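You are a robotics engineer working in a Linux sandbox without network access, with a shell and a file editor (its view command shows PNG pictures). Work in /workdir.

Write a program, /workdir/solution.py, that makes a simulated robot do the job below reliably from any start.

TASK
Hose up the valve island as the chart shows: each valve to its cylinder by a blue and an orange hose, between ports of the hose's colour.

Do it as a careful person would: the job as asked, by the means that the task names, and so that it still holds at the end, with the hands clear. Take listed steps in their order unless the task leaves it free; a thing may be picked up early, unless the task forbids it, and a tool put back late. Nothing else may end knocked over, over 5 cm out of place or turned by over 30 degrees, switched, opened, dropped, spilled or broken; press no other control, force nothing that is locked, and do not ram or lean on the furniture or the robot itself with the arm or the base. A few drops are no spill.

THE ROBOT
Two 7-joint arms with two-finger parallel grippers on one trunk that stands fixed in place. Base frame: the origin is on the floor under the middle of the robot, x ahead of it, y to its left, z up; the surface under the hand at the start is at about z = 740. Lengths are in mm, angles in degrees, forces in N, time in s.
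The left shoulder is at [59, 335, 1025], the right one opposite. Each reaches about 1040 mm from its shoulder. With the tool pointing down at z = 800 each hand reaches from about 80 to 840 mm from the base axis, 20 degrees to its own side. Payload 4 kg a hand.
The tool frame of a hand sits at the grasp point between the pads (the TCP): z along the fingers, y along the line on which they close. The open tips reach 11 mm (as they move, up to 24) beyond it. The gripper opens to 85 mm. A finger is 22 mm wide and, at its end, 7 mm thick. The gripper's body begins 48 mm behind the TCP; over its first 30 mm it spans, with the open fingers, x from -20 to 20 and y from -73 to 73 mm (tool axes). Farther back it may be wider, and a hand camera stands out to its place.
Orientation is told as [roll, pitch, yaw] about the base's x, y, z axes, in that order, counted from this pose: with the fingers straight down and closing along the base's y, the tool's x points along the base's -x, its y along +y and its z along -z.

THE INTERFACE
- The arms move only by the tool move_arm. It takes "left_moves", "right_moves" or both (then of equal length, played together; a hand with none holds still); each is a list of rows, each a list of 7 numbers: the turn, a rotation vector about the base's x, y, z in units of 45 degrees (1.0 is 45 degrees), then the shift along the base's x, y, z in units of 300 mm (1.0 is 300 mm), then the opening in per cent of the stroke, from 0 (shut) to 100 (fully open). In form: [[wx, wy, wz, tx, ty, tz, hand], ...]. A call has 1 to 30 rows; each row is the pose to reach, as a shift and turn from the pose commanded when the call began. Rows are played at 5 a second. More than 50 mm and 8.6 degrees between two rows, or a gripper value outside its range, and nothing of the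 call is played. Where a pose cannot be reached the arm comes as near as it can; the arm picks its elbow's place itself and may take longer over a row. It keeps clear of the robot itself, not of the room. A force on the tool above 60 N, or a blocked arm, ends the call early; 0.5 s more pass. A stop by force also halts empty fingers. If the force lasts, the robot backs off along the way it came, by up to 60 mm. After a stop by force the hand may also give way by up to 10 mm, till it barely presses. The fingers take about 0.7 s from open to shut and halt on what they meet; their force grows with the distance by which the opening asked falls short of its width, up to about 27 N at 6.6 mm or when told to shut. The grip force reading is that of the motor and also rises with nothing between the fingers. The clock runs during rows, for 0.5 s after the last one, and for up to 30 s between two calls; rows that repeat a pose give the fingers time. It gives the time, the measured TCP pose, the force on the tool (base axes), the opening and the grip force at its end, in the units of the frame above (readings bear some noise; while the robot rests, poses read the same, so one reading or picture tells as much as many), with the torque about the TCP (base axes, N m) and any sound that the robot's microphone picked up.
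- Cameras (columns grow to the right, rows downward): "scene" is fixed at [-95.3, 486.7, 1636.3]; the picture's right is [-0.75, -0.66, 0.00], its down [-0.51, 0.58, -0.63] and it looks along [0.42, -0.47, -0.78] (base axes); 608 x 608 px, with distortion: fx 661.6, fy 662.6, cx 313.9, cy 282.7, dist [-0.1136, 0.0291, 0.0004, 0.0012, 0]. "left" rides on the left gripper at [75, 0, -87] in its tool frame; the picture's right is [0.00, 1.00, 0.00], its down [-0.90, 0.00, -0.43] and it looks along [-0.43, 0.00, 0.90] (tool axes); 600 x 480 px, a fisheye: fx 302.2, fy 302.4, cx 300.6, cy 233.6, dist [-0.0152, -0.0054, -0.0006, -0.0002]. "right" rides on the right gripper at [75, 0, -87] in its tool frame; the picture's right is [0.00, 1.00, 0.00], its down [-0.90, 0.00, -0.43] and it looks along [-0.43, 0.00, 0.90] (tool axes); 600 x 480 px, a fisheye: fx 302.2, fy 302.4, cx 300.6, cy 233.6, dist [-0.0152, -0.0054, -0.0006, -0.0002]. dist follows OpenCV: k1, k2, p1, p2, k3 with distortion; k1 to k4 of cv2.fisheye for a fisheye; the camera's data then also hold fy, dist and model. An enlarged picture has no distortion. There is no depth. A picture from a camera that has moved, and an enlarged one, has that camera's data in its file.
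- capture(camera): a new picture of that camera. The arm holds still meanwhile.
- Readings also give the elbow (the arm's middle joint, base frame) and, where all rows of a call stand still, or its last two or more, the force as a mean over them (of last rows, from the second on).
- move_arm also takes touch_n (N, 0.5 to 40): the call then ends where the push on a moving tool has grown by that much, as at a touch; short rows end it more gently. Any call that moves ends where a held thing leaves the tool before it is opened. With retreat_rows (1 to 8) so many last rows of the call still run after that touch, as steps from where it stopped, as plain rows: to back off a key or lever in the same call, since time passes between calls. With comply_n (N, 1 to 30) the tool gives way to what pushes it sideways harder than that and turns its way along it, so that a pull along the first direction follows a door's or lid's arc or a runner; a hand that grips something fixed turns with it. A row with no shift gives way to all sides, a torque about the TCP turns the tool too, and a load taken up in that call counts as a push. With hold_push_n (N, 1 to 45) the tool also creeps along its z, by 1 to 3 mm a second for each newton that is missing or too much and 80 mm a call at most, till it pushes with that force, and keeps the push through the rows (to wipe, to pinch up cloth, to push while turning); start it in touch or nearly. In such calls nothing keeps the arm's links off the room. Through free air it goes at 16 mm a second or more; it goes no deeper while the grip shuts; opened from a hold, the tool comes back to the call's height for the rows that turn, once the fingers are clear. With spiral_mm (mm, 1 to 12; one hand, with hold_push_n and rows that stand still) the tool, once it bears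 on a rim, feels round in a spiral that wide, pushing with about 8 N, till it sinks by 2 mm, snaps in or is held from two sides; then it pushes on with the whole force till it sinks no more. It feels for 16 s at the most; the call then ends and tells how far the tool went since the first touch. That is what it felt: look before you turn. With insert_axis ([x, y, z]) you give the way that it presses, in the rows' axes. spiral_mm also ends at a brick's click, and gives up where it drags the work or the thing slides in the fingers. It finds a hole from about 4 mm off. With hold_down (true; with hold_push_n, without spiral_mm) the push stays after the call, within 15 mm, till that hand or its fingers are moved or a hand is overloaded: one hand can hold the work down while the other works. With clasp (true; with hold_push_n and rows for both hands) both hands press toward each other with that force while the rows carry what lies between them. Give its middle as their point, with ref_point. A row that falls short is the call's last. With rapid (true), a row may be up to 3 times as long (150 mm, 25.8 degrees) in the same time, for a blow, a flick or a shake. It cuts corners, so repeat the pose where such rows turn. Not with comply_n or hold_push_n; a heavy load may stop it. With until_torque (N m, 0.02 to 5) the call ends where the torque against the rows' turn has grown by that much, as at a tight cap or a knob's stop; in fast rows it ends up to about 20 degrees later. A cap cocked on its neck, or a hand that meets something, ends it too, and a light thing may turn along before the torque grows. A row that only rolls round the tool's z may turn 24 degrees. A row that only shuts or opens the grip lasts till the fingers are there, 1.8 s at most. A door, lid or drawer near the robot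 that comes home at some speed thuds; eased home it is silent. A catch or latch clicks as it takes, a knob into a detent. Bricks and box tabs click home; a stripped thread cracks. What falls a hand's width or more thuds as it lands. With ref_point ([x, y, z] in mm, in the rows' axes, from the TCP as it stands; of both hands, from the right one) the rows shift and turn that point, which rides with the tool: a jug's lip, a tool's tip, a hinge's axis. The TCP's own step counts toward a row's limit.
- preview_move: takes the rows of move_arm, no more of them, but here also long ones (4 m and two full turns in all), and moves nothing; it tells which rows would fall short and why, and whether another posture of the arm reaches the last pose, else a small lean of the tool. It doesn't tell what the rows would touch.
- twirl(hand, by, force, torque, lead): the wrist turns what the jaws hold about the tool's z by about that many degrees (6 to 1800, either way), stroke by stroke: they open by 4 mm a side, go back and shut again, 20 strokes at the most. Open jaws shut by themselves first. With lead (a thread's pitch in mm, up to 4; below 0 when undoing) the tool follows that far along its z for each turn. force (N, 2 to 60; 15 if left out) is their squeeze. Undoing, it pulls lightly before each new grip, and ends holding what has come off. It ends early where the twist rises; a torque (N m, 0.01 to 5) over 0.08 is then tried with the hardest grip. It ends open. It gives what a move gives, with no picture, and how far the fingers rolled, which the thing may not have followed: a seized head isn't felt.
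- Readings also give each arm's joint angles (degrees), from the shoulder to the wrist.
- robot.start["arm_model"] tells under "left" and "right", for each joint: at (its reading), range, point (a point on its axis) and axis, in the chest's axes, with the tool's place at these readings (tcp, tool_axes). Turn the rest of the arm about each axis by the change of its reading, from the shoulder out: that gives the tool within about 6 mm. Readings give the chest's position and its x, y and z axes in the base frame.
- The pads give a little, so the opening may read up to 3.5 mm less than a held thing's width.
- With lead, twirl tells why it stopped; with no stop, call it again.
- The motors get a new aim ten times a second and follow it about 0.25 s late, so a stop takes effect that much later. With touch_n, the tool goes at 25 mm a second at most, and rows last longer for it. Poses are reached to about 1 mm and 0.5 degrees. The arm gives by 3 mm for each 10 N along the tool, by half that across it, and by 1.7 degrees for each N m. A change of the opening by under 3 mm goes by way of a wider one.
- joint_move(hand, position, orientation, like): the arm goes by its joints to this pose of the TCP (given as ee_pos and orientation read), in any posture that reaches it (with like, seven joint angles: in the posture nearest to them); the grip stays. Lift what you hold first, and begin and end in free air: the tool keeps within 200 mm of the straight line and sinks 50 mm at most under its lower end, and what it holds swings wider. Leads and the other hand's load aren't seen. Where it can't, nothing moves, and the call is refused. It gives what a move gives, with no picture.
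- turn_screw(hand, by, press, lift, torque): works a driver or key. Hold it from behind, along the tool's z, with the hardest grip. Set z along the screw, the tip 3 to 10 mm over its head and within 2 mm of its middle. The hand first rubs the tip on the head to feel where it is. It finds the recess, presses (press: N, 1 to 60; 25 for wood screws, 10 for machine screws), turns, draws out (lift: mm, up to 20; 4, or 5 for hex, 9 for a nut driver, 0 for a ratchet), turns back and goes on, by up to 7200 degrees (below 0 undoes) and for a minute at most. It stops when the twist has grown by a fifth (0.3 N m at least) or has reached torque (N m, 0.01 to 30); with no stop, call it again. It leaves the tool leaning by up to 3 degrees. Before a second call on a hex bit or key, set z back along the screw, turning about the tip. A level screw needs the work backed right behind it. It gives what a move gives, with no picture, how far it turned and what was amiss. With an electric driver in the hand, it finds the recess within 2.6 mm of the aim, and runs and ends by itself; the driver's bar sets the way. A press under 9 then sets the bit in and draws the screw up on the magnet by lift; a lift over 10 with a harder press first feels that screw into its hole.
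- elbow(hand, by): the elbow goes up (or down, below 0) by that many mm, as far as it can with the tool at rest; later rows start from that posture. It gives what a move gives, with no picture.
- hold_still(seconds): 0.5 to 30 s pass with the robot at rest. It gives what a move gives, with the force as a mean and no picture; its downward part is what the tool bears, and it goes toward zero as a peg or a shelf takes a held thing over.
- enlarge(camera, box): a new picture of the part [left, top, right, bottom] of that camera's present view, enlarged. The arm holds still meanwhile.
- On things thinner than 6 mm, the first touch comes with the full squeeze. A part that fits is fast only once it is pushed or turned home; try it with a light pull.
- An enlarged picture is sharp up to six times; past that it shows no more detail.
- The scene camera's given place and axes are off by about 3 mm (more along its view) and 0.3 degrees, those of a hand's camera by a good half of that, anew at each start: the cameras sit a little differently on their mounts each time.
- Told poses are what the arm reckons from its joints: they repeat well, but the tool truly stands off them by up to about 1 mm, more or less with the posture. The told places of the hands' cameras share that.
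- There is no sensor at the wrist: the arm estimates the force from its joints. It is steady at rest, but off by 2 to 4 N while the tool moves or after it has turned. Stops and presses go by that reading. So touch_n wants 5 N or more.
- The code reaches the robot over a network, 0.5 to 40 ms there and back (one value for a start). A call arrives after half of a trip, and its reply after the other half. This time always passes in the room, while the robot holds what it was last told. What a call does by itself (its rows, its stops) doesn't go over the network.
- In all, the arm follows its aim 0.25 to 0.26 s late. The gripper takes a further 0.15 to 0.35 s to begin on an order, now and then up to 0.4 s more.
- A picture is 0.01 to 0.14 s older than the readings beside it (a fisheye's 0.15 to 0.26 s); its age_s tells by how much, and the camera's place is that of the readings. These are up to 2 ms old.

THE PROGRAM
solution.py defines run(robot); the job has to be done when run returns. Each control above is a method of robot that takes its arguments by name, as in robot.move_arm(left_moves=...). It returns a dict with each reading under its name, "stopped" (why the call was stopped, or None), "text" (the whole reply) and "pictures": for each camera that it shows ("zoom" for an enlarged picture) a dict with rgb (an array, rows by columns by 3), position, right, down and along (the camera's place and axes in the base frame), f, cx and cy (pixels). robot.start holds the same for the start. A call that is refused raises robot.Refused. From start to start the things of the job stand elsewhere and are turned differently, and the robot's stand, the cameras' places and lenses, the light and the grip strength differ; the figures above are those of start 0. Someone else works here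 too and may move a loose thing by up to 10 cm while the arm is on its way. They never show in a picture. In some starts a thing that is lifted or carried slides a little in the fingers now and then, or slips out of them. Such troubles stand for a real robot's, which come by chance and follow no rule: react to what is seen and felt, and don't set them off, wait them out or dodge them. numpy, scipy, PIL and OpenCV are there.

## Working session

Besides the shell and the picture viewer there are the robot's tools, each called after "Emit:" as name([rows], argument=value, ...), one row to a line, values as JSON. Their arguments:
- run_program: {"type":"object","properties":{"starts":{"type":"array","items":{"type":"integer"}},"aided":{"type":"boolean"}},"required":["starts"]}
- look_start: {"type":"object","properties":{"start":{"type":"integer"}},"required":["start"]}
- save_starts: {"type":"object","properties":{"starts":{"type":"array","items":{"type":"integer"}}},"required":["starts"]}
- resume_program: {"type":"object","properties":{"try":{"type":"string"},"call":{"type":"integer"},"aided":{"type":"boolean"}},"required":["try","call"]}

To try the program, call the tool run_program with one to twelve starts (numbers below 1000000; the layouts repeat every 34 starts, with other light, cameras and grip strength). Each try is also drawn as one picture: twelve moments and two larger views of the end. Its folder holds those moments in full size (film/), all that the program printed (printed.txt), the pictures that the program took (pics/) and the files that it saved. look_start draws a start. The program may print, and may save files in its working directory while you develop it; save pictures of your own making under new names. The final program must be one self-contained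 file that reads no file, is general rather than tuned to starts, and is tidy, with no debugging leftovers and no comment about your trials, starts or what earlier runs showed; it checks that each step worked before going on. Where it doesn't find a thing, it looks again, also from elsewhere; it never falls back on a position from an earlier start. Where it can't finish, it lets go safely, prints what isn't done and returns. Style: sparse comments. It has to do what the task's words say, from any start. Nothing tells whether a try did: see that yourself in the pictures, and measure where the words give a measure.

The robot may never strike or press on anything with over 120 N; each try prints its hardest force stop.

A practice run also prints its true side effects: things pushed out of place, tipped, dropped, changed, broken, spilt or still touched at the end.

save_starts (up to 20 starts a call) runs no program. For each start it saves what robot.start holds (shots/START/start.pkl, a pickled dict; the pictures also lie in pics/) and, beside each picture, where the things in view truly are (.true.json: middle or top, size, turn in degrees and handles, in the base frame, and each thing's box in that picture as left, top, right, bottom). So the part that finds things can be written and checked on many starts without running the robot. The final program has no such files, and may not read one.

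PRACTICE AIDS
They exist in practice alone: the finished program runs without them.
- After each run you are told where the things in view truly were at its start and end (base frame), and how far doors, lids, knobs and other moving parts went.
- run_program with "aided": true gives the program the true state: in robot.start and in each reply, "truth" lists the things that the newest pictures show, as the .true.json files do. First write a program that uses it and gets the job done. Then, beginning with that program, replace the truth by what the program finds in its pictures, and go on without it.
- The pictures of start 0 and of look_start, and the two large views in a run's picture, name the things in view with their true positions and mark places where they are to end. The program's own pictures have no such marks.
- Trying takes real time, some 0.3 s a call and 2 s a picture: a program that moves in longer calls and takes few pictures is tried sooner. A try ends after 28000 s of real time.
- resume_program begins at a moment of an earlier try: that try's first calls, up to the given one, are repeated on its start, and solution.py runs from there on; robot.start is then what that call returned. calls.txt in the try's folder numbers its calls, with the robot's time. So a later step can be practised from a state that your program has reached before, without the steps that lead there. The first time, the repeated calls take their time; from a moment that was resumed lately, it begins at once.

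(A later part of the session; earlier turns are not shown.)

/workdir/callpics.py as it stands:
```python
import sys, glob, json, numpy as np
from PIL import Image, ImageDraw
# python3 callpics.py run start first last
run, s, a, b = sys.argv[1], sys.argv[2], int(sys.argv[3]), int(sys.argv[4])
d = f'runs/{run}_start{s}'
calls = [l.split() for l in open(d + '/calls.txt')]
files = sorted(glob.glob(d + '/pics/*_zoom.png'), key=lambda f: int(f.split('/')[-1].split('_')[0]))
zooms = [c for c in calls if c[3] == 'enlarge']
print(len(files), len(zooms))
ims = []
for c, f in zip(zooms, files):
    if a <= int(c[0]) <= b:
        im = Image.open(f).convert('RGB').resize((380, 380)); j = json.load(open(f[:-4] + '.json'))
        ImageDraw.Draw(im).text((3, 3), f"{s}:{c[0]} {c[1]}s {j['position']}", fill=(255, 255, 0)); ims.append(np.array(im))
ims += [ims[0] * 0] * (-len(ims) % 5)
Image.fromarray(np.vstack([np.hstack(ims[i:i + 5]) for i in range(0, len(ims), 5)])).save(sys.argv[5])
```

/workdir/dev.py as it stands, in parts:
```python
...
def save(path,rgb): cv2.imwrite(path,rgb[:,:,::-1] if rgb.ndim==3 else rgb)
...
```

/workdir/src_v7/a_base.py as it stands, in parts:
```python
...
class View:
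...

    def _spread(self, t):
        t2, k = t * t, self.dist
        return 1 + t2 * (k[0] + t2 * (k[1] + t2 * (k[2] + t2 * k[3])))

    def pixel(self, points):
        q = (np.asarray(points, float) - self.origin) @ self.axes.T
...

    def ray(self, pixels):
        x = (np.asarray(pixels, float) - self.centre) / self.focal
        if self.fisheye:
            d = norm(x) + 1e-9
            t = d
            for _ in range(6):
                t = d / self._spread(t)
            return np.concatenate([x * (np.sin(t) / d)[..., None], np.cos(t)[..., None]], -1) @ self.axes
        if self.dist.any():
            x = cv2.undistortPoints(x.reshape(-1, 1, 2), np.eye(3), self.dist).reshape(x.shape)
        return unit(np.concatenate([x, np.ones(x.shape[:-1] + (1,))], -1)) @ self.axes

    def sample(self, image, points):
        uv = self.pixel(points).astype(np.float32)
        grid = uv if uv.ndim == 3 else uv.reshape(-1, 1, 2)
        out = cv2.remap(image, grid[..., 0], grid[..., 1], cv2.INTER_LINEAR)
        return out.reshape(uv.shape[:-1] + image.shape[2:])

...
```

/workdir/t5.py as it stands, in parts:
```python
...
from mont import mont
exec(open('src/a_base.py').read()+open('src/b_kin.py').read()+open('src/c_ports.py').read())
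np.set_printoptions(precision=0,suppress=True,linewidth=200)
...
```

View /workdir/tmp/a.png

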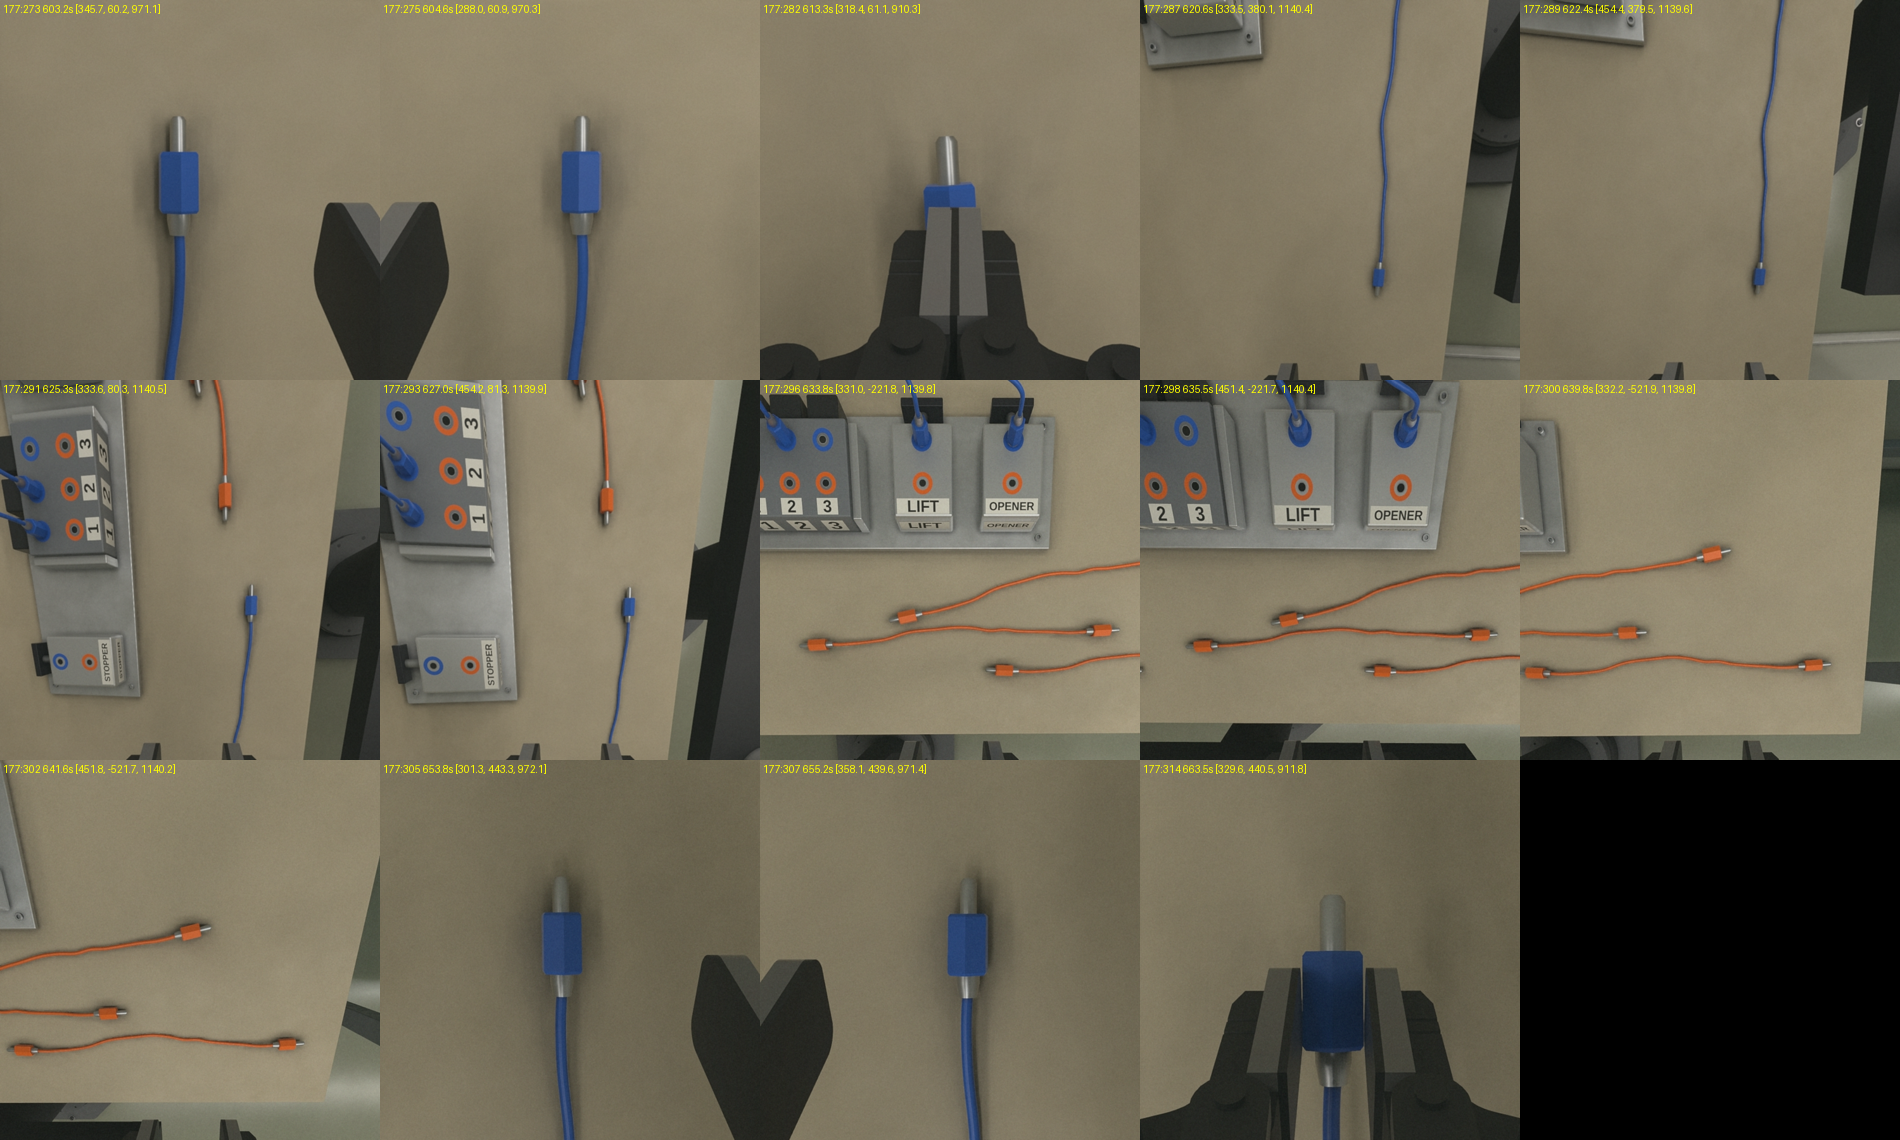

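```bash
cd /workdir; python3 - <<'E'
import re
for s in (179,180):
    calls=[l.split() for l in open(f'/workdir/runs/023_start{s}/calls.txt')]
    code=''.join({'move_arm':'m','joint_move':'J','enlarge':'E','capture':'C','preview_move':'P'}.get(c[3],'?') for c in calls)
    at=[i for i,c in enumerate(code) if c=='P']
    print(s)
    for a,b in zip(at,at[1:]+[len(code)]): print(calls[a][:2], re.sub('m+',lambda m:str(len(m.group())),code[a:b]))
E
python3 callpics.py 023 189 355 432 tmp/a.png
```

```text
179
['58', '145.3'] P5E7E12E1EJ1E1E
['93', '223.3'] P5E3E11J1E1E1E1EJ1E1E1E1EJJ1E1E
['139', '319.6'] P5E8E14E1E18E1EJ1E1EJ1E1E1E1EJ1E1E1E1EJJ1E1E
['222', '490.5'] P5E8E12E1EJJ1E1E
['259', '582.2'] P5E3E12J1E1E1E1EJ1E1E1E1EJ1E1E1E1EJ1E1E2E1E
['319', '697.9'] P5E8E13E1EJJ1E1E
['357', '773.1'] P5E3E26J1E1E1E1E1E1EJ1E1E
['412', '883.7'] P5E8E12E1EJ1E1E
['448', '964.9'] P5E3E12E1E1E1EJ1E1E
['483', '1041.2'] P5E8E12E1E2E1E
['519', '1108.6'] P5E3E12E1E1E1EJJ1E1E
['555', '1187.7'] P5E7E27E1EJJ1E1E
['606', '1281.7'] P5E3E13E1E1E1EJ
180
['58', '147.2'] P5E8E24E1EJ1E1E
['106', '247.3'] P5E3E9J1E1E1E1EJ1E1E1E1EJJ1E1E
['150', '344.7'] P5E8E13E1EJJ1E1E
['188', '429.1'] P5E3E10E1E1E1EJ1E1E1E1EJ1E1E
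['230', '541.6'] P5E8E11JE1EJJ1E1E
['267', '625.0'] P5E3E12J1E1E1E1EJ1E1E
['304', '714.8'] P5E7E11E1E18E1E1E1E1E1E1EJEJ1E1E
['371', '859.7'] P5E7E11E1EJJ1E1E
['406', '933.4'] P12J1E1EJ1E1E
['429', '978.4'] P5E3E12E1E1E1EJ1E1E
['464', '1068.3'] P5E7E12E1EJ1E1E
['499', '1143.0'] P5E3E12E1E1E1EJ1E1E
['534', '1224.4'] P5E8E26E1EJJ1E1E
['585', '1336.7'] P5E3E14E1EJ1E1EJ
121 121
```

View /workdir/tmp/a.png

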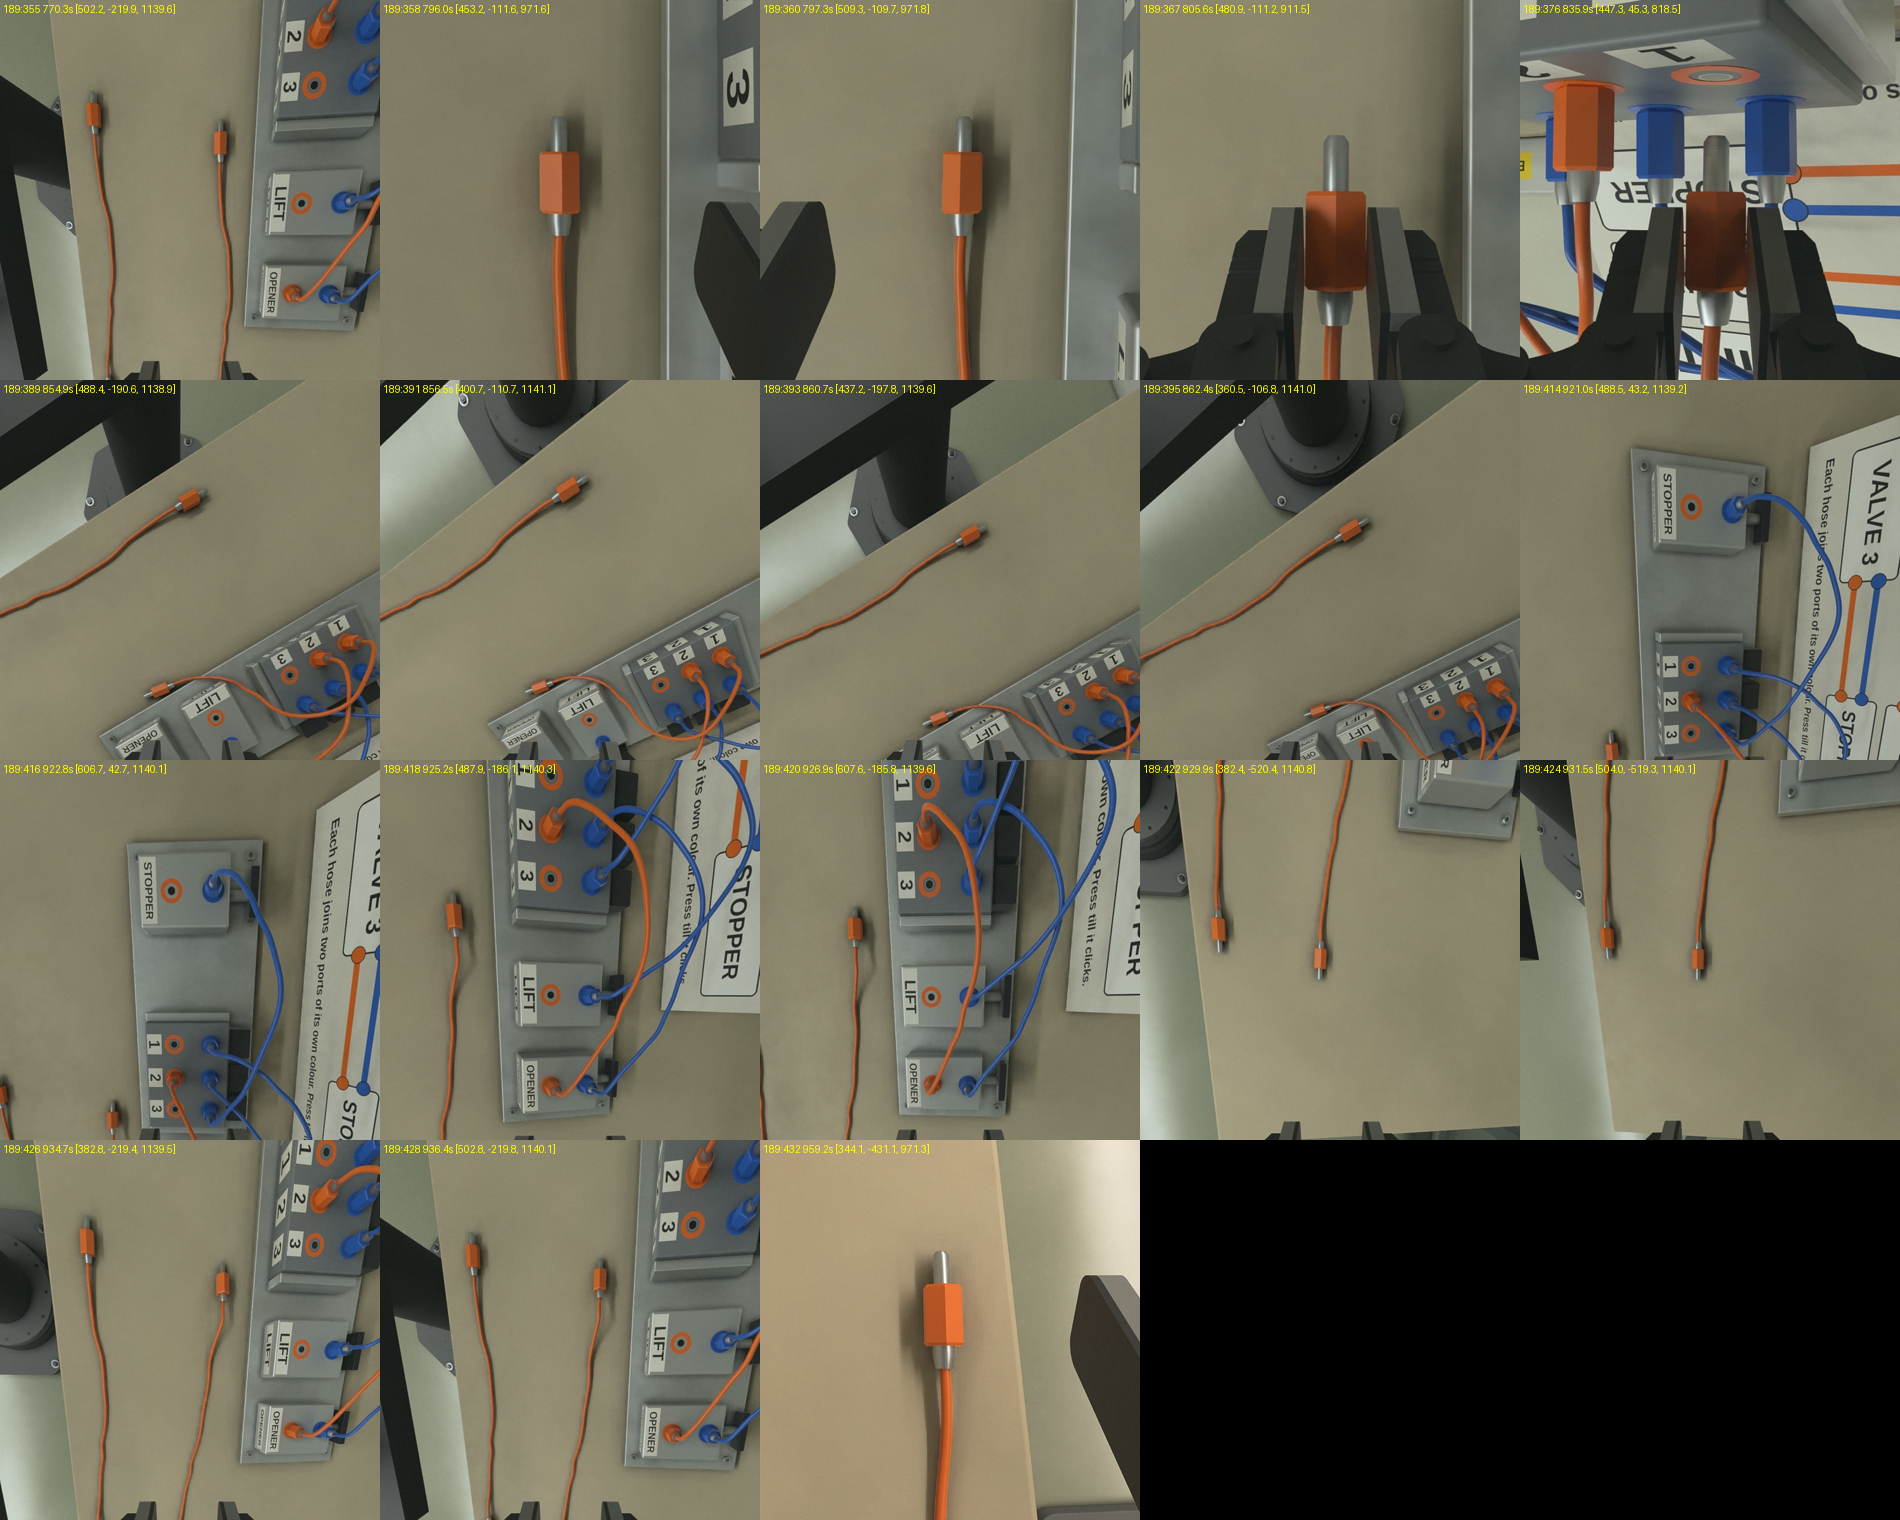

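```bash
cd /workdir; python3 callpics.py 023 179 154 195 tmp/a.png; python3 callpics.py 023 180 318 356 tmp/b.png; python3 -c "
from PIL import Image; import numpy as np
a=np.array(Image.open('tmp/a.png'))[:380]; b=np.array(Image.open('tmp/b.png'))[:380]
Image.fromarray(np.vstack([a,b])).save('tmp/c.png')"
```

```text
131 131
123 123
```

View /workdir/tmp/c.png

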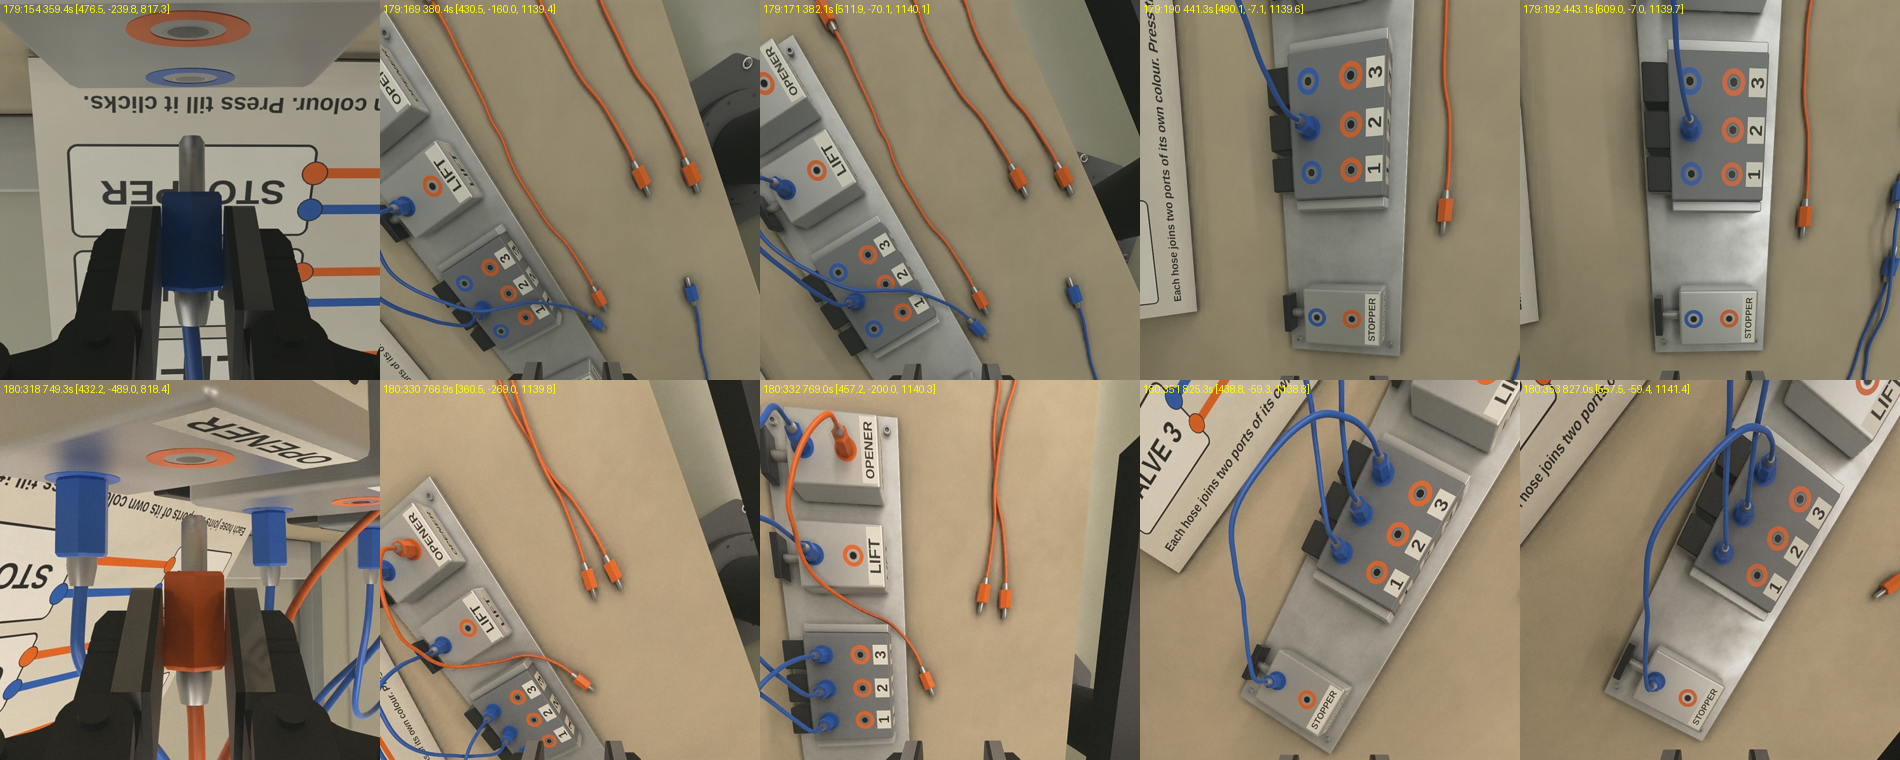

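```bash
cd /workdir; grep -n "\.ray(" src/*.py; python3 - <<'E'
import re
p='src/a_base.py'; s=open(p).read()
a=s.index('    def ray(self, pixels):'); b=s.index('    def sample(self, image, points):')
s=s[:a]+s[b:]
old='''    def _spread(self, t):
        t2, k = t * t, self.dist
        return 1 + t2 * (k[0] + t2 * (k[1] + t2 * (k[2] + t2 * k[3])))

'''
assert old in s and s.count('_spread')==2
open(p,'w').write(s)
E
cat src/[a-y]_*.py > solution.py; python3 -m py_compile solution.py && diff solution_final_v1.py solution.py; cp solution.py solution_final_v2.py
```

```text
125,136d124
<     def ray(self, pixels):
<         x = (np.asarray(pixels, float) - self.centre) / self.focal
<         if self.fisheye:
<             d = norm(x) + 1e-9
<             t = d
<             for _ in range(6):
<                 t = d / self._spread(t)
<             return np.concatenate([x * (np.sin(t) / d)[..., None], np.cos(t)[..., None]], -1) @ self.axes
<         if self.dist.any():
<             x = cv2.undistortPoints(x.reshape(-1, 1, 2), np.eye(3), self.dist).reshape(x.shape)
<         return unit(np.concatenate([x, np.ones(x.shape[:-1] + (1,))], -1)) @ self.axes
< 
```

Emit:
run_program(starts=[193,194,195,197,198,199,200,201,202,203,204,224])

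```text
start 193: the program ran to its end; ended at 1104 s after 524 calls; force stops 0; side effects: none; picture: runs/024_start193/film.png
truly, at the start (base frame, mm): blue air hose middle [395.0, 246.0, 743.0]; blue hose plug middle [392.0, 62.0, 747.0], turned 1.0 degrees; blue hose plug middle [387.0, 431.0, 747.0], turned 1.0 degrees; blue air hose middle [524.0, 246.0, 743.0]; blue hose plug middle [481.0, 66.0, 747.0], turned -12.0 degrees; blue hose plug middle [556.0, 428.0, 747.0], turned -12.0 degrees; blue air hose middle [579.0, 234.0, 743.0]; blue hose plug middle [522.0, 58.0, 747.0], turned -16.0 degrees; blue hose plug middle [626.0, 413.0, 747.0], turned -16.0 degrees; orange air hose middle [398.0, -288.0, 743.0]; orange hose plug middle [389.0, -104.0, 747.0], turned 1.0 degrees; orange hose plug middle [395.0, -473.0, 747.0], turned 1.0 degrees; orange air hose middle [456.0, -211.0, 743.0]; orange hose plug middle [435.0, -27.0, 747.0], turned 5.0 degrees; orange hose plug middle [464.0, -395.0, 747.0], turned 5.0 degrees; orange air hose middle [538.0, -346.0, 743.0]
truly, at the end (base frame, mm): blue air hose middle [692.0, -162.0, 862.0]; blue hose plug middle [660.0, -50.0, 797.0], turned -90.0 degrees; blue hose plug middle [660.0, -285.0, 797.0], turned 115.0 degrees; blue air hose middle [694.0, -92.0, 874.0]; blue hose plug middle [660.0, -190.0, 797.0], turned -90.0 degrees; blue hose plug middle [660.0, -12.0, 798.0], turned 122.0 degrees; blue air hose middle [681.0, 30.0, 874.0]; blue hose plug middle [660.0, -88.0, 797.0], turned -65.0 degrees; blue hose plug middle [660.0, 135.0, 797.0], turned 90.0 degrees; orange air hose middle [646.0, -112.0, 878.0]; orange hose plug middle [620.0, -12.0, 797.0], turned 65.0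 degrees; orange hose plug middle [620.0, -190.0, 797.0], turned -113.0 degrees; orange air hose middle [652.0, -166.0, 861.0]; orange hose plug middle [620.0, -50.0, 797.0], turned 89.0 degrees; orange hose plug middle [620.0, -285.0, 797.0], turned -113.0 degrees; orange air hose middle [642.0, 18.0, 873.0]

start 194: the program ran to its end; ended at 1145 s after 530 calls; force stops 0; side effects: none; picture: runs/024_start194/film.png
truly, at the start (base frame, mm): blue air hose middle [398.0, 275.0, 743.0]; blue hose plug middle [359.0, 94.0, 747.0], turned -8.0 degrees; blue hose plug middle [434.0, 456.0, 747.0], turned -12.0 degrees; blue air hose middle [418.0, 192.0, 744.0]; blue hose plug middle [426.0, 8.0, 747.0], turned 3.0 degrees; blue hose plug middle [394.0, 375.0, 747.0], turned 4.0 degrees; blue air hose middle [516.0, 210.0, 743.0]; blue hose plug middle [467.0, 31.0, 747.0], turned -13.0 degrees; blue hose plug middle [553.0, 390.0, 747.0], turned -13.0 degrees; orange air hose middle [346.0, -208.0, 743.0]; orange hose plug middle [333.0, -24.0, 747.0], turned 2.0 degrees; orange hose plug middle [348.0, -393.0, 747.0], turned 2.0 degrees; orange air hose middle [460.0, -350.0, 743.0]; orange hose plug middle [439.0, -167.0, 747.0], turned 5.0 degrees; orange hose plug middle [470.0, -534.0, 747.0], turned 5.0 degrees; orange air hose middle [460.0, -235.0, 743.0]
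truly, at the end (base frame, mm): blue air hose middle [639.0, 31.0, 869.0]; blue hose plug middle [610.0, -88.0, 798.0], turned -65.0 degrees; blue hose plug middle [610.0, 135.0, 797.0], turned 114.0 degrees; blue air hose middle [651.0, -93.0, 868.0]; blue hose plug middle [610.0, -190.0, 797.0], turned -90.0 degrees; blue hose plug middle [610.0, -12.0, 797.0], turned 92.0 degrees; blue air hose middle [639.0, -176.0, 862.0]; blue hose plug middle [610.0, -285.0, 797.0], turned -105.0 degrees; blue hose plug middle [610.0, -50.0, 797.0], turned 39.0 degrees; orange air hose middle [596.0, -172.0, 867.0]; orange hose plug middle [570.0, -50.0, 797.0], turned 64.0 degrees; orange hose plug middle [570.0, -285.0, 797.0], turned -90.0 degrees; orange air hose middle [600.0, 20.0, 869.0]; orange hose plug middle [570.0, 135.0, 797.0], turned 75.0 degrees; orange hose plug middle [570.0, -88.0, 797.0], turned -91.0 degrees; orange air hose middle [600.0, -110.0, 879.0]

start 195: the program ran to its end; ended at 1106 s after 524 calls; force stops 0; side effects: none; picture: runs/024_start195/film.png
truly, at the start (base frame, mm): blue air hose middle [332.0, 150.0, 743.0]; blue hose plug middle [331.0, -35.0, 747.0], turned 2.0 degrees; blue hose plug middle [321.0, 334.0, 747.0], turned 2.0 degrees; blue air hose middle [403.0, 151.0, 743.0]; blue hose plug middle [369.0, -30.0, 747.0], turned -9.0 degrees; blue hose plug middle [425.0, 334.0, 747.0], turned -9.0 degrees; blue air hose middle [501.0, 164.0, 743.0]; blue hose plug middle [450.0, -13.0, 747.0], turned -14.0 degrees; blue hose plug middle [542.0, 344.0, 747.0], turned -14.0 degrees; orange air hose middle [365.0, -355.0, 743.0]; orange hose plug middle [339.0, -172.0, 747.0], turned 6.0 degrees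; orange hose plug middle [379.0, -539.0, 747.0], turned 6.0 degrees; orange air hose middle [469.0, -364.0, 743.0]; orange hose plug middle [419.0, -193.0, 747.0], turned 26.0 degrees; orange hose plug middle [462.0, -545.0, 747.0], turned -3.0 degrees; orange air hose middle [508.0, -279.0, 743.0]
truly, at the end (base frame, mm): blue air hose middle [637.0, 19.0, 871.0]; blue hose plug middle [610.0, -88.0, 797.0], turned -85.0 degrees; blue hose plug middle [610.0, 135.0, 797.0], turned 65.0 degrees; blue air hose middle [644.0, -91.0, 875.0]; blue hose plug middle [610.0, -190.0, 797.0], turned -60.0 degrees; blue hose plug middle [610.0, -12.0, 797.0], turned 91.0 degrees; blue air hose middle [637.0, -160.0, 866.0]; blue hose plug middle [610.0, -50.0, 797.0], turned -90.0 degrees; blue hose plug middle [610.0, -285.0, 798.0], turned 135.0 degrees; orange air hose middle [596.0, 18.0, 872.0]; orange hose plug middle [570.0, 135.0, 797.0], turned 65.0 degrees; orange hose plug middle [571.0, -88.0, 798.0], turned -90.0 degrees; orange air hose middle [596.0, -162.0, 869.0]; orange hose plug middle [570.0, -50.0, 797.0], turned 30.0 degrees; orange hose plug middle [570.0, -284.0, 798.0], turned -40.0 degrees; orange air hose middle [599.0, -109.0, 878.0]

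start 197: the program ran to its end; ended at 1160 s after 539 calls; force stops 0; side effects: none; picture: runs/024_start197/film.png
truly, at the start (base frame, mm): blue air hose middle [469.0, 257.0, 743.0]; blue hose plug middle [463.0, 72.0, 747.0], turned 4.0 degrees; blue hose plug middle [465.0, 441.0, 747.0], turned 2.0 degrees; blue air hose middle [476.0, 164.0, 744.0]; blue hose plug middle [468.0, -20.0, 747.0], turned -3.0 degrees; blue hose plug middle [481.0, 348.0, 747.0], turned -10.0 degrees; blue air hose middle [588.0, 226.0, 743.0]; blue hose plug middle [541.0, 48.0, 747.0], turned -13.0 degrees; blue hose plug middle [624.0, 407.0, 747.0], turned -13.0 degrees; orange air hose middle [441.0, -294.0, 743.0]; orange hose plug middle [428.0, -110.0, 747.0], turned 2.0 degrees; orange hose plug middle [443.0, -479.0, 747.0], turned 2.0 degrees; orange air hose middle [534.0, -199.0, 744.0]; orange hose plug middle [557.0, -17.0, 747.0], turned -9.0 degrees; orange hose plug middle [490.0, -377.0, 747.0], turned -11.0 degrees; orange air hose middle [508.0, -277.0, 743.0]
truly, at the end (base frame, mm): blue air hose middle [727.0, -159.0, 871.0]; blue hose plug middle [710.0, -49.0, 797.0], turned -88.0 degrees; blue hose plug middle [710.0, -285.0, 797.0], turned 139.0 degrees; blue air hose middle [727.0, -88.0, 883.0]; blue hose plug middle [710.0, -11.0, 797.0], turned -84.0 degrees; blue hose plug middle [710.0, -190.0, 797.0], turned 116.0 degrees; blue air hose middle [718.0, 17.0, 879.0]; blue hose plug middle [710.0, 135.0, 798.0], turned -141.0 degrees; blue hose plug middle [710.0, -88.0, 797.0], turned 116.0 degrees; orange air hose middle [697.0, -90.0, 878.0]; orange hose plug middle [670.0, -190.0, 797.0], turned 116.0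 degrees; orange hose plug middle [670.0, -12.0, 797.0], turned -90.0 degrees; orange air hose middle [699.0, -167.0, 867.0]; orange hose plug middle [670.0, -285.0, 797.0], turned 115.0 degrees; orange hose plug middle [670.0, -50.0, 797.0], turned -116.0 degrees; orange air hose middle [690.0, 19.0, 872.0]

start 198: the program ran to its end; ended at 1182 s after 557 calls; force stops 0; side effects: none; picture: runs/024_start198/film.png
truly, at the start (base frame, mm): blue air hose middle [355.0, 178.0, 743.0]; blue hose plug middle [363.0, -7.0, 747.0], turned 4.0 degrees; blue hose plug middle [337.0, 361.0, 747.0], turned 4.0 degrees; blue air hose middle [497.0, 211.0, 744.0]; blue hose plug middle [440.0, 36.0, 747.0], turned -16.0 degrees; blue hose plug middle [532.0, 391.0, 747.0], turned -12.0 degrees; blue air hose middle [489.0, 94.0, 743.0]; blue hose plug middle [469.0, -89.0, 747.0], turned -3.0 degrees; blue hose plug middle [480.0, 277.0, 747.0], turned 6.0 degrees; orange air hose middle [360.0, -342.0, 743.0]; orange hose plug middle [359.0, -158.0, 747.0], turned -1.0 degrees; orange hose plug middle [349.0, -527.0, 747.0], turned -1.0 degrees; orange air hose middle [478.0, -282.0, 743.0]; orange hose plug middle [427.0, -105.0, 747.0], turned 14.0 degrees; orange hose plug middle [519.0, -462.0, 747.0], turned 15.0 degrees; orange air hose middle [473.0, -379.0, 743.0]
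truly, at the end (base frame, mm): blue air hose middle [633.0, -22.0, 874.0]; blue hose plug middle [610.0, -138.0, 797.0], turned -65.0 degrees; blue hose plug middle [610.0, 85.0, 797.0], turned 88.0 degrees; blue air hose middle [649.0, -141.0, 870.0]; blue hose plug middle [610.0, -240.0, 797.0], turned -89.0 degrees; blue hose plug middle [610.0, -62.0, 798.0], turned 92.0 degrees; blue air hose middle [651.0, -214.0, 855.0]; blue hose plug middle [611.0, -334.0, 797.0], turned -41.0 degrees; blue hose plug middle [610.0, -100.0, 797.0], turned 64.0 degrees; orange air hose middle [608.0, -213.0, 858.0]; orange hose plug middle [570.0, -100.0, 797.0], turned 65.0 degrees; orange hose plug middle [570.0, -335.0, 797.0], turned -40.0 degrees; orange air hose middle [605.0, -162.0, 874.0]; orange hose plug middle [570.0, -62.0, 797.0], turned 66.0 degrees; orange hose plug middle [571.0, -240.0, 797.0], turned -116.0 degrees; orange air hose middle [594.0, -30.0, 872.0]

start 199: the program ran to its end; ended at 1402 s after 693 calls; force stops 0; side effects: none; picture: runs/024_start199/film.png
truly, at the start (base frame, mm): blue air hose middle [325.0, 169.0, 743.0]; blue hose plug middle [317.0, -15.0, 747.0], turned -1.0 degrees; blue hose plug middle [321.0, 354.0, 747.0], turned -1.0 degrees; blue air hose middle [398.0, 97.0, 743.0]; blue hose plug middle [406.0, -87.0, 747.0], turned 4.0 degrees; blue hose plug middle [379.0, 281.0, 747.0], turned 4.0 degrees; blue air hose middle [466.0, 142.0, 743.0]; blue hose plug middle [471.0, -42.0, 747.0], turned 3.0 degrees; blue hose plug middle [450.0, 326.0, 747.0], turned 3.0 degrees; orange air hose middle [331.0, -282.0, 743.0]; orange hose plug middle [322.0, -97.0, 747.0], turned 1.0 degrees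; orange hose plug middle [328.0, -466.0, 747.0], turned 1.0 degrees; orange air hose middle [510.0, -393.0, 744.0]; orange hose plug middle [437.0, -223.0, 747.0], turned 22.0 degrees; orange hose plug middle [572.0, -567.0, 747.0], turned 21.0 degrees; orange air hose middle [457.0, -314.0, 743.0]
truly, at the end (base frame, mm): blue air hose middle [635.0, -209.0, 866.0]; blue hose plug middle [610.0, -100.0, 797.0], turned -74.0 degrees; blue hose plug middle [610.0, -335.0, 797.0], turned 140.0 degrees; blue air hose middle [639.0, -142.0, 879.0]; blue hose plug middle [610.0, -240.0, 797.0], turned -89.0 degrees; blue hose plug middle [611.0, -62.0, 797.0], turned 90.0 degrees; blue air hose middle [628.0, -13.0, 866.0]; blue hose plug middle [610.0, -138.0, 797.0], turned -125.0 degrees; blue hose plug middle [610.0, 86.0, 798.0], turned 166.0 degrees; orange air hose middle [597.0, -33.0, 871.0]; orange hose plug middle [570.0, 85.0, 798.0], turned 64.0 degrees; orange hose plug middle [570.0, -138.0, 797.0], turned -89.0 degrees; orange air hose middle [598.0, -216.0, 867.0]; orange hose plug middle [570.0, -100.0, 797.0], turned 2.0 degrees; orange hose plug middle [570.0, -335.0, 798.0], turned -39.0 degrees; orange air hose middle [597.0, -161.0, 878.0]

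start 200: the program ran to its end; ended at 1094 s after 513 calls; force stops 0; side effects: none; picture: runs/024_start200/film.png
truly, at the start (base frame, mm): blue air hose middle [428.0, 308.0, 743.0]; blue hose plug middle [434.0, 123.0, 747.0], turned 4.0 degrees; blue hose plug middle [410.0, 492.0, 747.0], turned 4.0 degrees; blue air hose middle [475.0, 209.0, 743.0]; blue hose plug middle [425.0, 32.0, 747.0], turned -18.0 degrees; blue hose plug middle [503.0, 391.0, 747.0], turned -12.0 degrees; blue air hose middle [475.0, 196.0, 744.0]; blue hose plug middle [477.0, 13.0, 747.0], turned -2.0 degrees; blue hose plug middle [442.0, 376.0, 747.0], turned 8.0 degrees; orange air hose middle [343.0, -169.0, 743.0]; orange hose plug middle [327.0, 15.0, 747.0], turned 3.0 degrees; orange hose plug middle [347.0, -354.0, 747.0], turned 3.0 degrees; orange air hose middle [407.0, -276.0, 743.0]; orange hose plug middle [394.0, -92.0, 747.0], turned 2.0 degrees; orange hose plug middle [408.0, -461.0, 747.0], turned 2.0 degrees; orange air hose middle [477.0, -240.0, 743.0]
truly, at the end (base frame, mm): blue air hose middle [629.0, 79.0, 876.0]; blue hose plug middle [610.0, -38.0, 798.0], turned -65.0 degrees; blue hose plug middle [610.0, 185.0, 797.0], turned 91.0 degrees; blue air hose middle [642.0, -41.0, 876.0]; blue hose plug middle [610.0, -140.0, 797.0], turned -65.0 degrees; blue hose plug middle [610.0, 38.0, 797.0], turned 90.0 degrees; blue air hose middle [642.0, -114.0, 861.0]; blue hose plug middle [610.0, -235.0, 797.0], turned -88.0 degrees; blue hose plug middle [610.0, 0.0, 797.0], turned 90.0 degrees; orange air hose middle [600.0, -59.0, 879.0]; orange hose plug middle [570.0, 38.0, 798.0], turned 64.0 degrees; orange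 hose plug middle [570.0, -140.0, 797.0], turned -90.0 degrees; orange air hose middle [597.0, -121.0, 868.0]; orange hose plug middle [570.0, 0.0, 797.0], turned 65.0 degrees; orange hose plug middle [570.0, -235.0, 797.0], turned -85.0 degrees; orange air hose middle [601.0, 69.0, 867.0]

start 201: the program ran to its end; ended at 1176 s after 545 calls; force stops 0; side effects: none; picture: runs/024_start201/film.png
truly, at the start (base frame, mm): blue air hose middle [313.0, 238.0, 743.0]; blue hose plug middle [310.0, 59.0, 747.0], turned 18.0 degrees; blue hose plug middle [294.0, 414.0, 747.0], turned 24.0 degrees; blue air hose middle [448.0, 256.0, 743.0]; blue hose plug middle [395.0, 79.0, 747.0], turned -15.0 degrees; blue hose plug middle [491.0, 435.0, 747.0], turned -15.0 degrees; blue air hose middle [328.0, 158.0, 744.0]; blue hose plug middle [376.0, -20.0, 747.0], turned 16.0 degrees; blue hose plug middle [275.0, 334.0, 747.0], turned 8.0 degrees; orange air hose middle [387.0, -343.0, 743.0]; orange hose plug middle [384.0, -159.0, 747.0], turned -1.0 degrees; orange hose plug middle [379.0, -528.0, 747.0], turned -1.0 degrees; orange air hose middle [308.0, -258.0, 744.0]; orange hose plug middle [318.0, -74.0, 747.0], turned -12.0 degrees; orange hose plug middle [308.0, -443.0, 747.0], turned 4.0 degrees; orange air hose middle [328.0, -278.0, 743.0]
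truly, at the end (base frame, mm): blue air hose middle [582.0, -177.0, 867.0]; blue hose plug middle [560.0, -285.0, 797.0], turned -115.0 degrees; blue hose plug middle [560.0, -50.0, 797.0], turned 40.0 degrees; blue air hose middle [584.0, 28.0, 873.0]; blue hose plug middle [560.0, -88.0, 797.0], turned -65.0 degrees; blue hose plug middle [560.0, 135.0, 797.0], turned 90.0 degrees; blue air hose middle [587.0, -114.0, 877.0]; blue hose plug middle [560.0, -190.0, 797.0], turned -116.0 degrees; blue hose plug middle [560.0, -12.0, 797.0], turned 65.0 degrees; orange air hose middle [547.0, -112.0, 878.0]; orange hose plug middle [520.0, -12.0, 798.0], turned 64.0 degrees; orange hose plug middle [520.0, -190.0, 797.0], turned -115.0 degrees; orange air hose middle [548.0, 18.0, 869.0]; orange hose plug middle [520.0, -88.0, 797.0], turned 89.0 degrees; orange hose plug middle [520.0, 135.0, 798.0], turned -91.0 degrees; orange air hose middle [551.0, -170.0, 864.0]

start 202: the program ran to its end; ended at 1182 s after 565 calls; force stops 0; side effects: none; picture: runs/024_start202/film.png
truly, at the start (base frame, mm): blue air hose middle [452.0, 256.0, 743.0]; blue hose plug middle [443.0, 72.0, 747.0], turned -1.0 degrees; blue hose plug middle [450.0, 441.0, 747.0], turned -1.0 degrees; blue air hose middle [532.0, 237.0, 743.0]; blue hose plug middle [524.0, 52.0, 747.0], turned -1.0 degrees; blue hose plug middle [528.0, 421.0, 747.0], turned -1.0 degrees; blue air hose middle [635.0, 300.0, 743.0]; blue hose plug middle [572.0, 126.0, 747.0], turned -18.0 degrees; blue hose plug middle [687.0, 477.0, 747.0], turned -18.0 degrees; orange air hose middle [467.0, -193.0, 743.0]; orange hose plug middle [457.0, -9.0, 747.0], turned 1.0 degrees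; orange hose plug middle [466.0, -378.0, 747.0], turned 1.0 degrees; orange air hose middle [504.0, -280.0, 744.0]; orange hose plug middle [479.0, -98.0, 747.0], turned 2.0 degrees; orange hose plug middle [530.0, -463.0, 747.0], turned 7.0 degrees; orange air hose middle [524.0, -265.0, 743.0]
truly, at the end (base frame, mm): blue air hose middle [728.0, 70.0, 874.0]; blue hose plug middle [710.0, 185.0, 797.0], turned -90.0 degrees; blue hose plug middle [710.0, -38.0, 797.0], turned 114.0 degrees; blue air hose middle [749.0, -117.0, 856.0]; blue hose plug middle [710.0, -235.0, 797.0], turned -90.0 degrees; blue hose plug middle [711.0, 0.0, 797.0], turned 93.0 degrees; blue air hose middle [734.0, -44.0, 881.0]; blue hose plug middle [710.0, 38.0, 797.0], turned -146.0 degrees; blue hose plug middle [710.0, -140.0, 797.0], turned 89.0 degrees; orange air hose middle [687.0, 66.0, 876.0]; orange hose plug middle [670.0, -38.0, 797.0], turned 89.0 degrees; orange hose plug middle [670.0, 185.0, 797.0], turned -142.0 degrees; orange air hose middle [695.0, -109.0, 867.0]; orange hose plug middle [670.0, 0.0, 797.0], turned 111.0 degrees; orange hose plug middle [670.0, -235.0, 797.0], turned -38.0 degrees; orange air hose middle [697.0, -37.0, 877.0]

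start 203: the program ran to its end; ended at 1107 s after 517 calls; force stops 0; side effects: none; picture: runs/024_start203/film.png
truly, at the start (base frame, mm): blue air hose middle [354.0, 135.0, 743.0]; blue hose plug middle [335.0, -48.0, 747.0], turned -4.0 degrees; blue hose plug middle [362.0, 320.0, 747.0], turned -4.0 degrees; blue air hose middle [425.0, 195.0, 743.0]; blue hose plug middle [414.0, 11.0, 747.0], turned -2.0 degrees; blue hose plug middle [425.0, 380.0, 747.0], turned -2.0 degrees; blue air hose middle [475.0, 117.0, 743.0]; blue hose plug middle [455.0, -67.0, 747.0], turned -4.0 degrees; blue hose plug middle [483.0, 301.0, 747.0], turned -4.0 degrees; orange air hose middle [348.0, -302.0, 743.0]; orange hose plug middle [316.0, -120.0, 747.0], turned 8.0 degrees; orange hose plug middle [368.0, -485.0, 747.0], turned 8.0 degrees; orange air hose middle [386.0, -228.0, 743.0]; orange hose plug middle [373.0, -44.0, 747.0], turned 2.0 degrees; orange hose plug middle [387.0, -413.0, 747.0], turned 2.0 degrees; orange air hose middle [489.0, -306.0, 743.0]
truly, at the end (base frame, mm): blue air hose middle [654.0, -215.0, 844.0]; blue hose plug middle [610.0, -335.0, 798.0], turned -38.0 degrees; blue hose plug middle [610.0, -100.0, 797.0], turned 39.0 degrees; blue air hose middle [636.0, -21.0, 872.0]; blue hose plug middle [610.0, -138.0, 797.0], turned -64.0 degrees; blue hose plug middle [610.0, 85.0, 797.0], turned 90.0 degrees; blue air hose middle [651.0, -144.0, 867.0]; blue hose plug middle [610.0, -240.0, 797.0], turned -104.0 degrees; blue hose plug middle [610.0, -62.0, 797.0], turned 89.0 degrees; orange air hose middle [597.0, -32.0, 871.0]; orange hose plug middle [570.0, 85.0, 797.0], turned 63.0 degrees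; orange hose plug middle [570.0, -138.0, 797.0], turned -90.0 degrees; orange air hose middle [610.0, -143.0, 869.0]; orange hose plug middle [570.0, -62.0, 797.0], turned 90.0 degrees; orange hose plug middle [570.0, -240.0, 797.0], turned -90.0 degrees; orange air hose middle [602.0, -215.0, 862.0]

start 204: the program ran to its end; ended at 1083 s after 494 calls; force stops 0; side effects: none; picture: runs/024_start204/film.png
truly, at the start (base frame, mm): blue air hose middle [251.0, 132.0, 743.0]; blue hose plug middle [258.0, -52.0, 747.0], turned 4.0 degrees; blue hose plug middle [232.0, 316.0, 747.0], turned 4.0 degrees; blue air hose middle [325.0, 200.0, 743.0]; blue hose plug middle [322.0, 19.0, 747.0], turned 14.0 degrees; blue hose plug middle [323.0, 383.0, 747.0], turned 6.0 degrees; blue air hose middle [330.0, 168.0, 744.0]; blue hose plug middle [369.0, -9.0, 747.0], turned 2.0 degrees; blue hose plug middle [275.0, 341.0, 747.0], turned 2.0 degrees; orange air hose middle [313.0, -437.0, 743.0]; orange hose plug middle [271.0, -257.0, 747.0], turned 11.0 degrees; orange hose plug middle [344.0, -619.0, 747.0], turned 11.0 degrees; orange air hose middle [361.0, -269.0, 744.0]; orange hose plug middle [307.0, -93.0, 747.0], turned 9.0 degrees; orange hose plug middle [415.0, -446.0, 747.0], turned 17.0 degrees; orange air hose middle [355.0, -346.0, 743.0]
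truly, at the end (base frame, mm): blue air hose middle [535.0, -35.0, 870.0]; blue hose plug middle [510.0, -138.0, 797.0], turned -90.0 degrees; blue hose plug middle [510.0, 85.0, 797.0], turned 64.0 degrees; blue air hose middle [540.0, -165.0, 875.0]; blue hose plug middle [510.0, -240.0, 797.0], turned -115.0 degrees; blue hose plug middle [510.0, -62.0, 797.0], turned 64.0 degrees; blue air hose middle [530.0, -226.0, 868.0]; blue hose plug middle [510.0, -335.0, 797.0], turned -115.0 degrees; blue hose plug middle [510.0, -100.0, 797.0], turned 66.0 degrees; orange air hose middle [502.0, -165.0, 873.0]; orange hose plug middle [471.0, -240.0, 797.0], turned 39.0 degrees; orange hose plug middle [470.0, -61.0, 797.0], turned -142.0 degrees; orange air hose middle [490.0, -20.0, 873.0]; orange hose plug middle [470.0, 85.0, 797.0], turned 140.0 degrees; orange hose plug middle [470.0, -138.0, 797.0], turned -87.0 degrees; orange air hose middle [505.0, -212.0, 861.0]

start 224: the program ran to its end; ended at 1122 s after 512 calls; force stops 0; side effects: none; picture: runs/024_start224/film.png
truly, at the start (base frame, mm): blue air hose middle [346.0, 298.0, 744.0]; blue hose plug middle [381.0, 117.0, 747.0], turned 21.0 degrees; blue hose plug middle [324.0, 482.0, 747.0], turned 3.0 degrees; blue air hose middle [362.0, 202.0, 743.0]; blue hose plug middle [315.0, 23.0, 747.0], turned -13.0 degrees; blue hose plug middle [398.0, 383.0, 747.0], turned -13.0 degrees; blue air hose middle [405.0, 167.0, 743.0]; blue hose plug middle [360.0, -13.0, 747.0], turned -13.0 degrees; blue hose plug middle [443.0, 348.0, 747.0], turned -13.0 degrees; orange air hose middle [258.0, -245.0, 743.0]; orange hose plug middle [259.0, -60.0, 747.0], turned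 -2.0 degrees; orange hose plug middle [245.0, -429.0, 747.0], turned -2.0 degrees; orange air hose middle [316.0, -331.0, 743.0]; orange hose plug middle [326.0, -146.0, 747.0], turned -5.0 degrees; orange hose plug middle [296.0, -514.0, 747.0], turned -5.0 degrees; orange air hose middle [375.0, -314.0, 743.0]
truly, at the end (base frame, mm): blue air hose middle [528.0, 32.0, 874.0]; blue hose plug middle [510.0, -88.0, 797.0], turned -64.0 degrees; blue hose plug middle [510.0, 136.0, 797.0], turned 142.0 degrees; blue air hose middle [544.0, -97.0, 876.0]; blue hose plug middle [510.0, -190.0, 797.0], turned -91.0 degrees; blue hose plug middle [510.0, -12.0, 797.0], turned 65.0 degrees; blue air hose middle [540.0, -165.0, 865.0]; blue hose plug middle [510.0, -50.0, 797.0], turned -115.0 degrees; blue hose plug middle [510.0, -285.0, 797.0], turned 140.0 degrees; orange air hose middle [510.0, -171.0, 856.0]; orange hose plug middle [470.0, -50.0, 798.0], turned 40.0 degrees; orange hose plug middle [470.0, -284.0, 797.0], turned -115.0 degrees; orange air hose middle [491.0, 34.0, 872.0]; orange hose plug middle [470.0, 135.0, 798.0], turned 140.0 degrees; orange hose plug middle [470.0, -88.0, 797.0], turned -65.0 degrees; orange air hose middle [496.0, -113.0, 877.0]
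```

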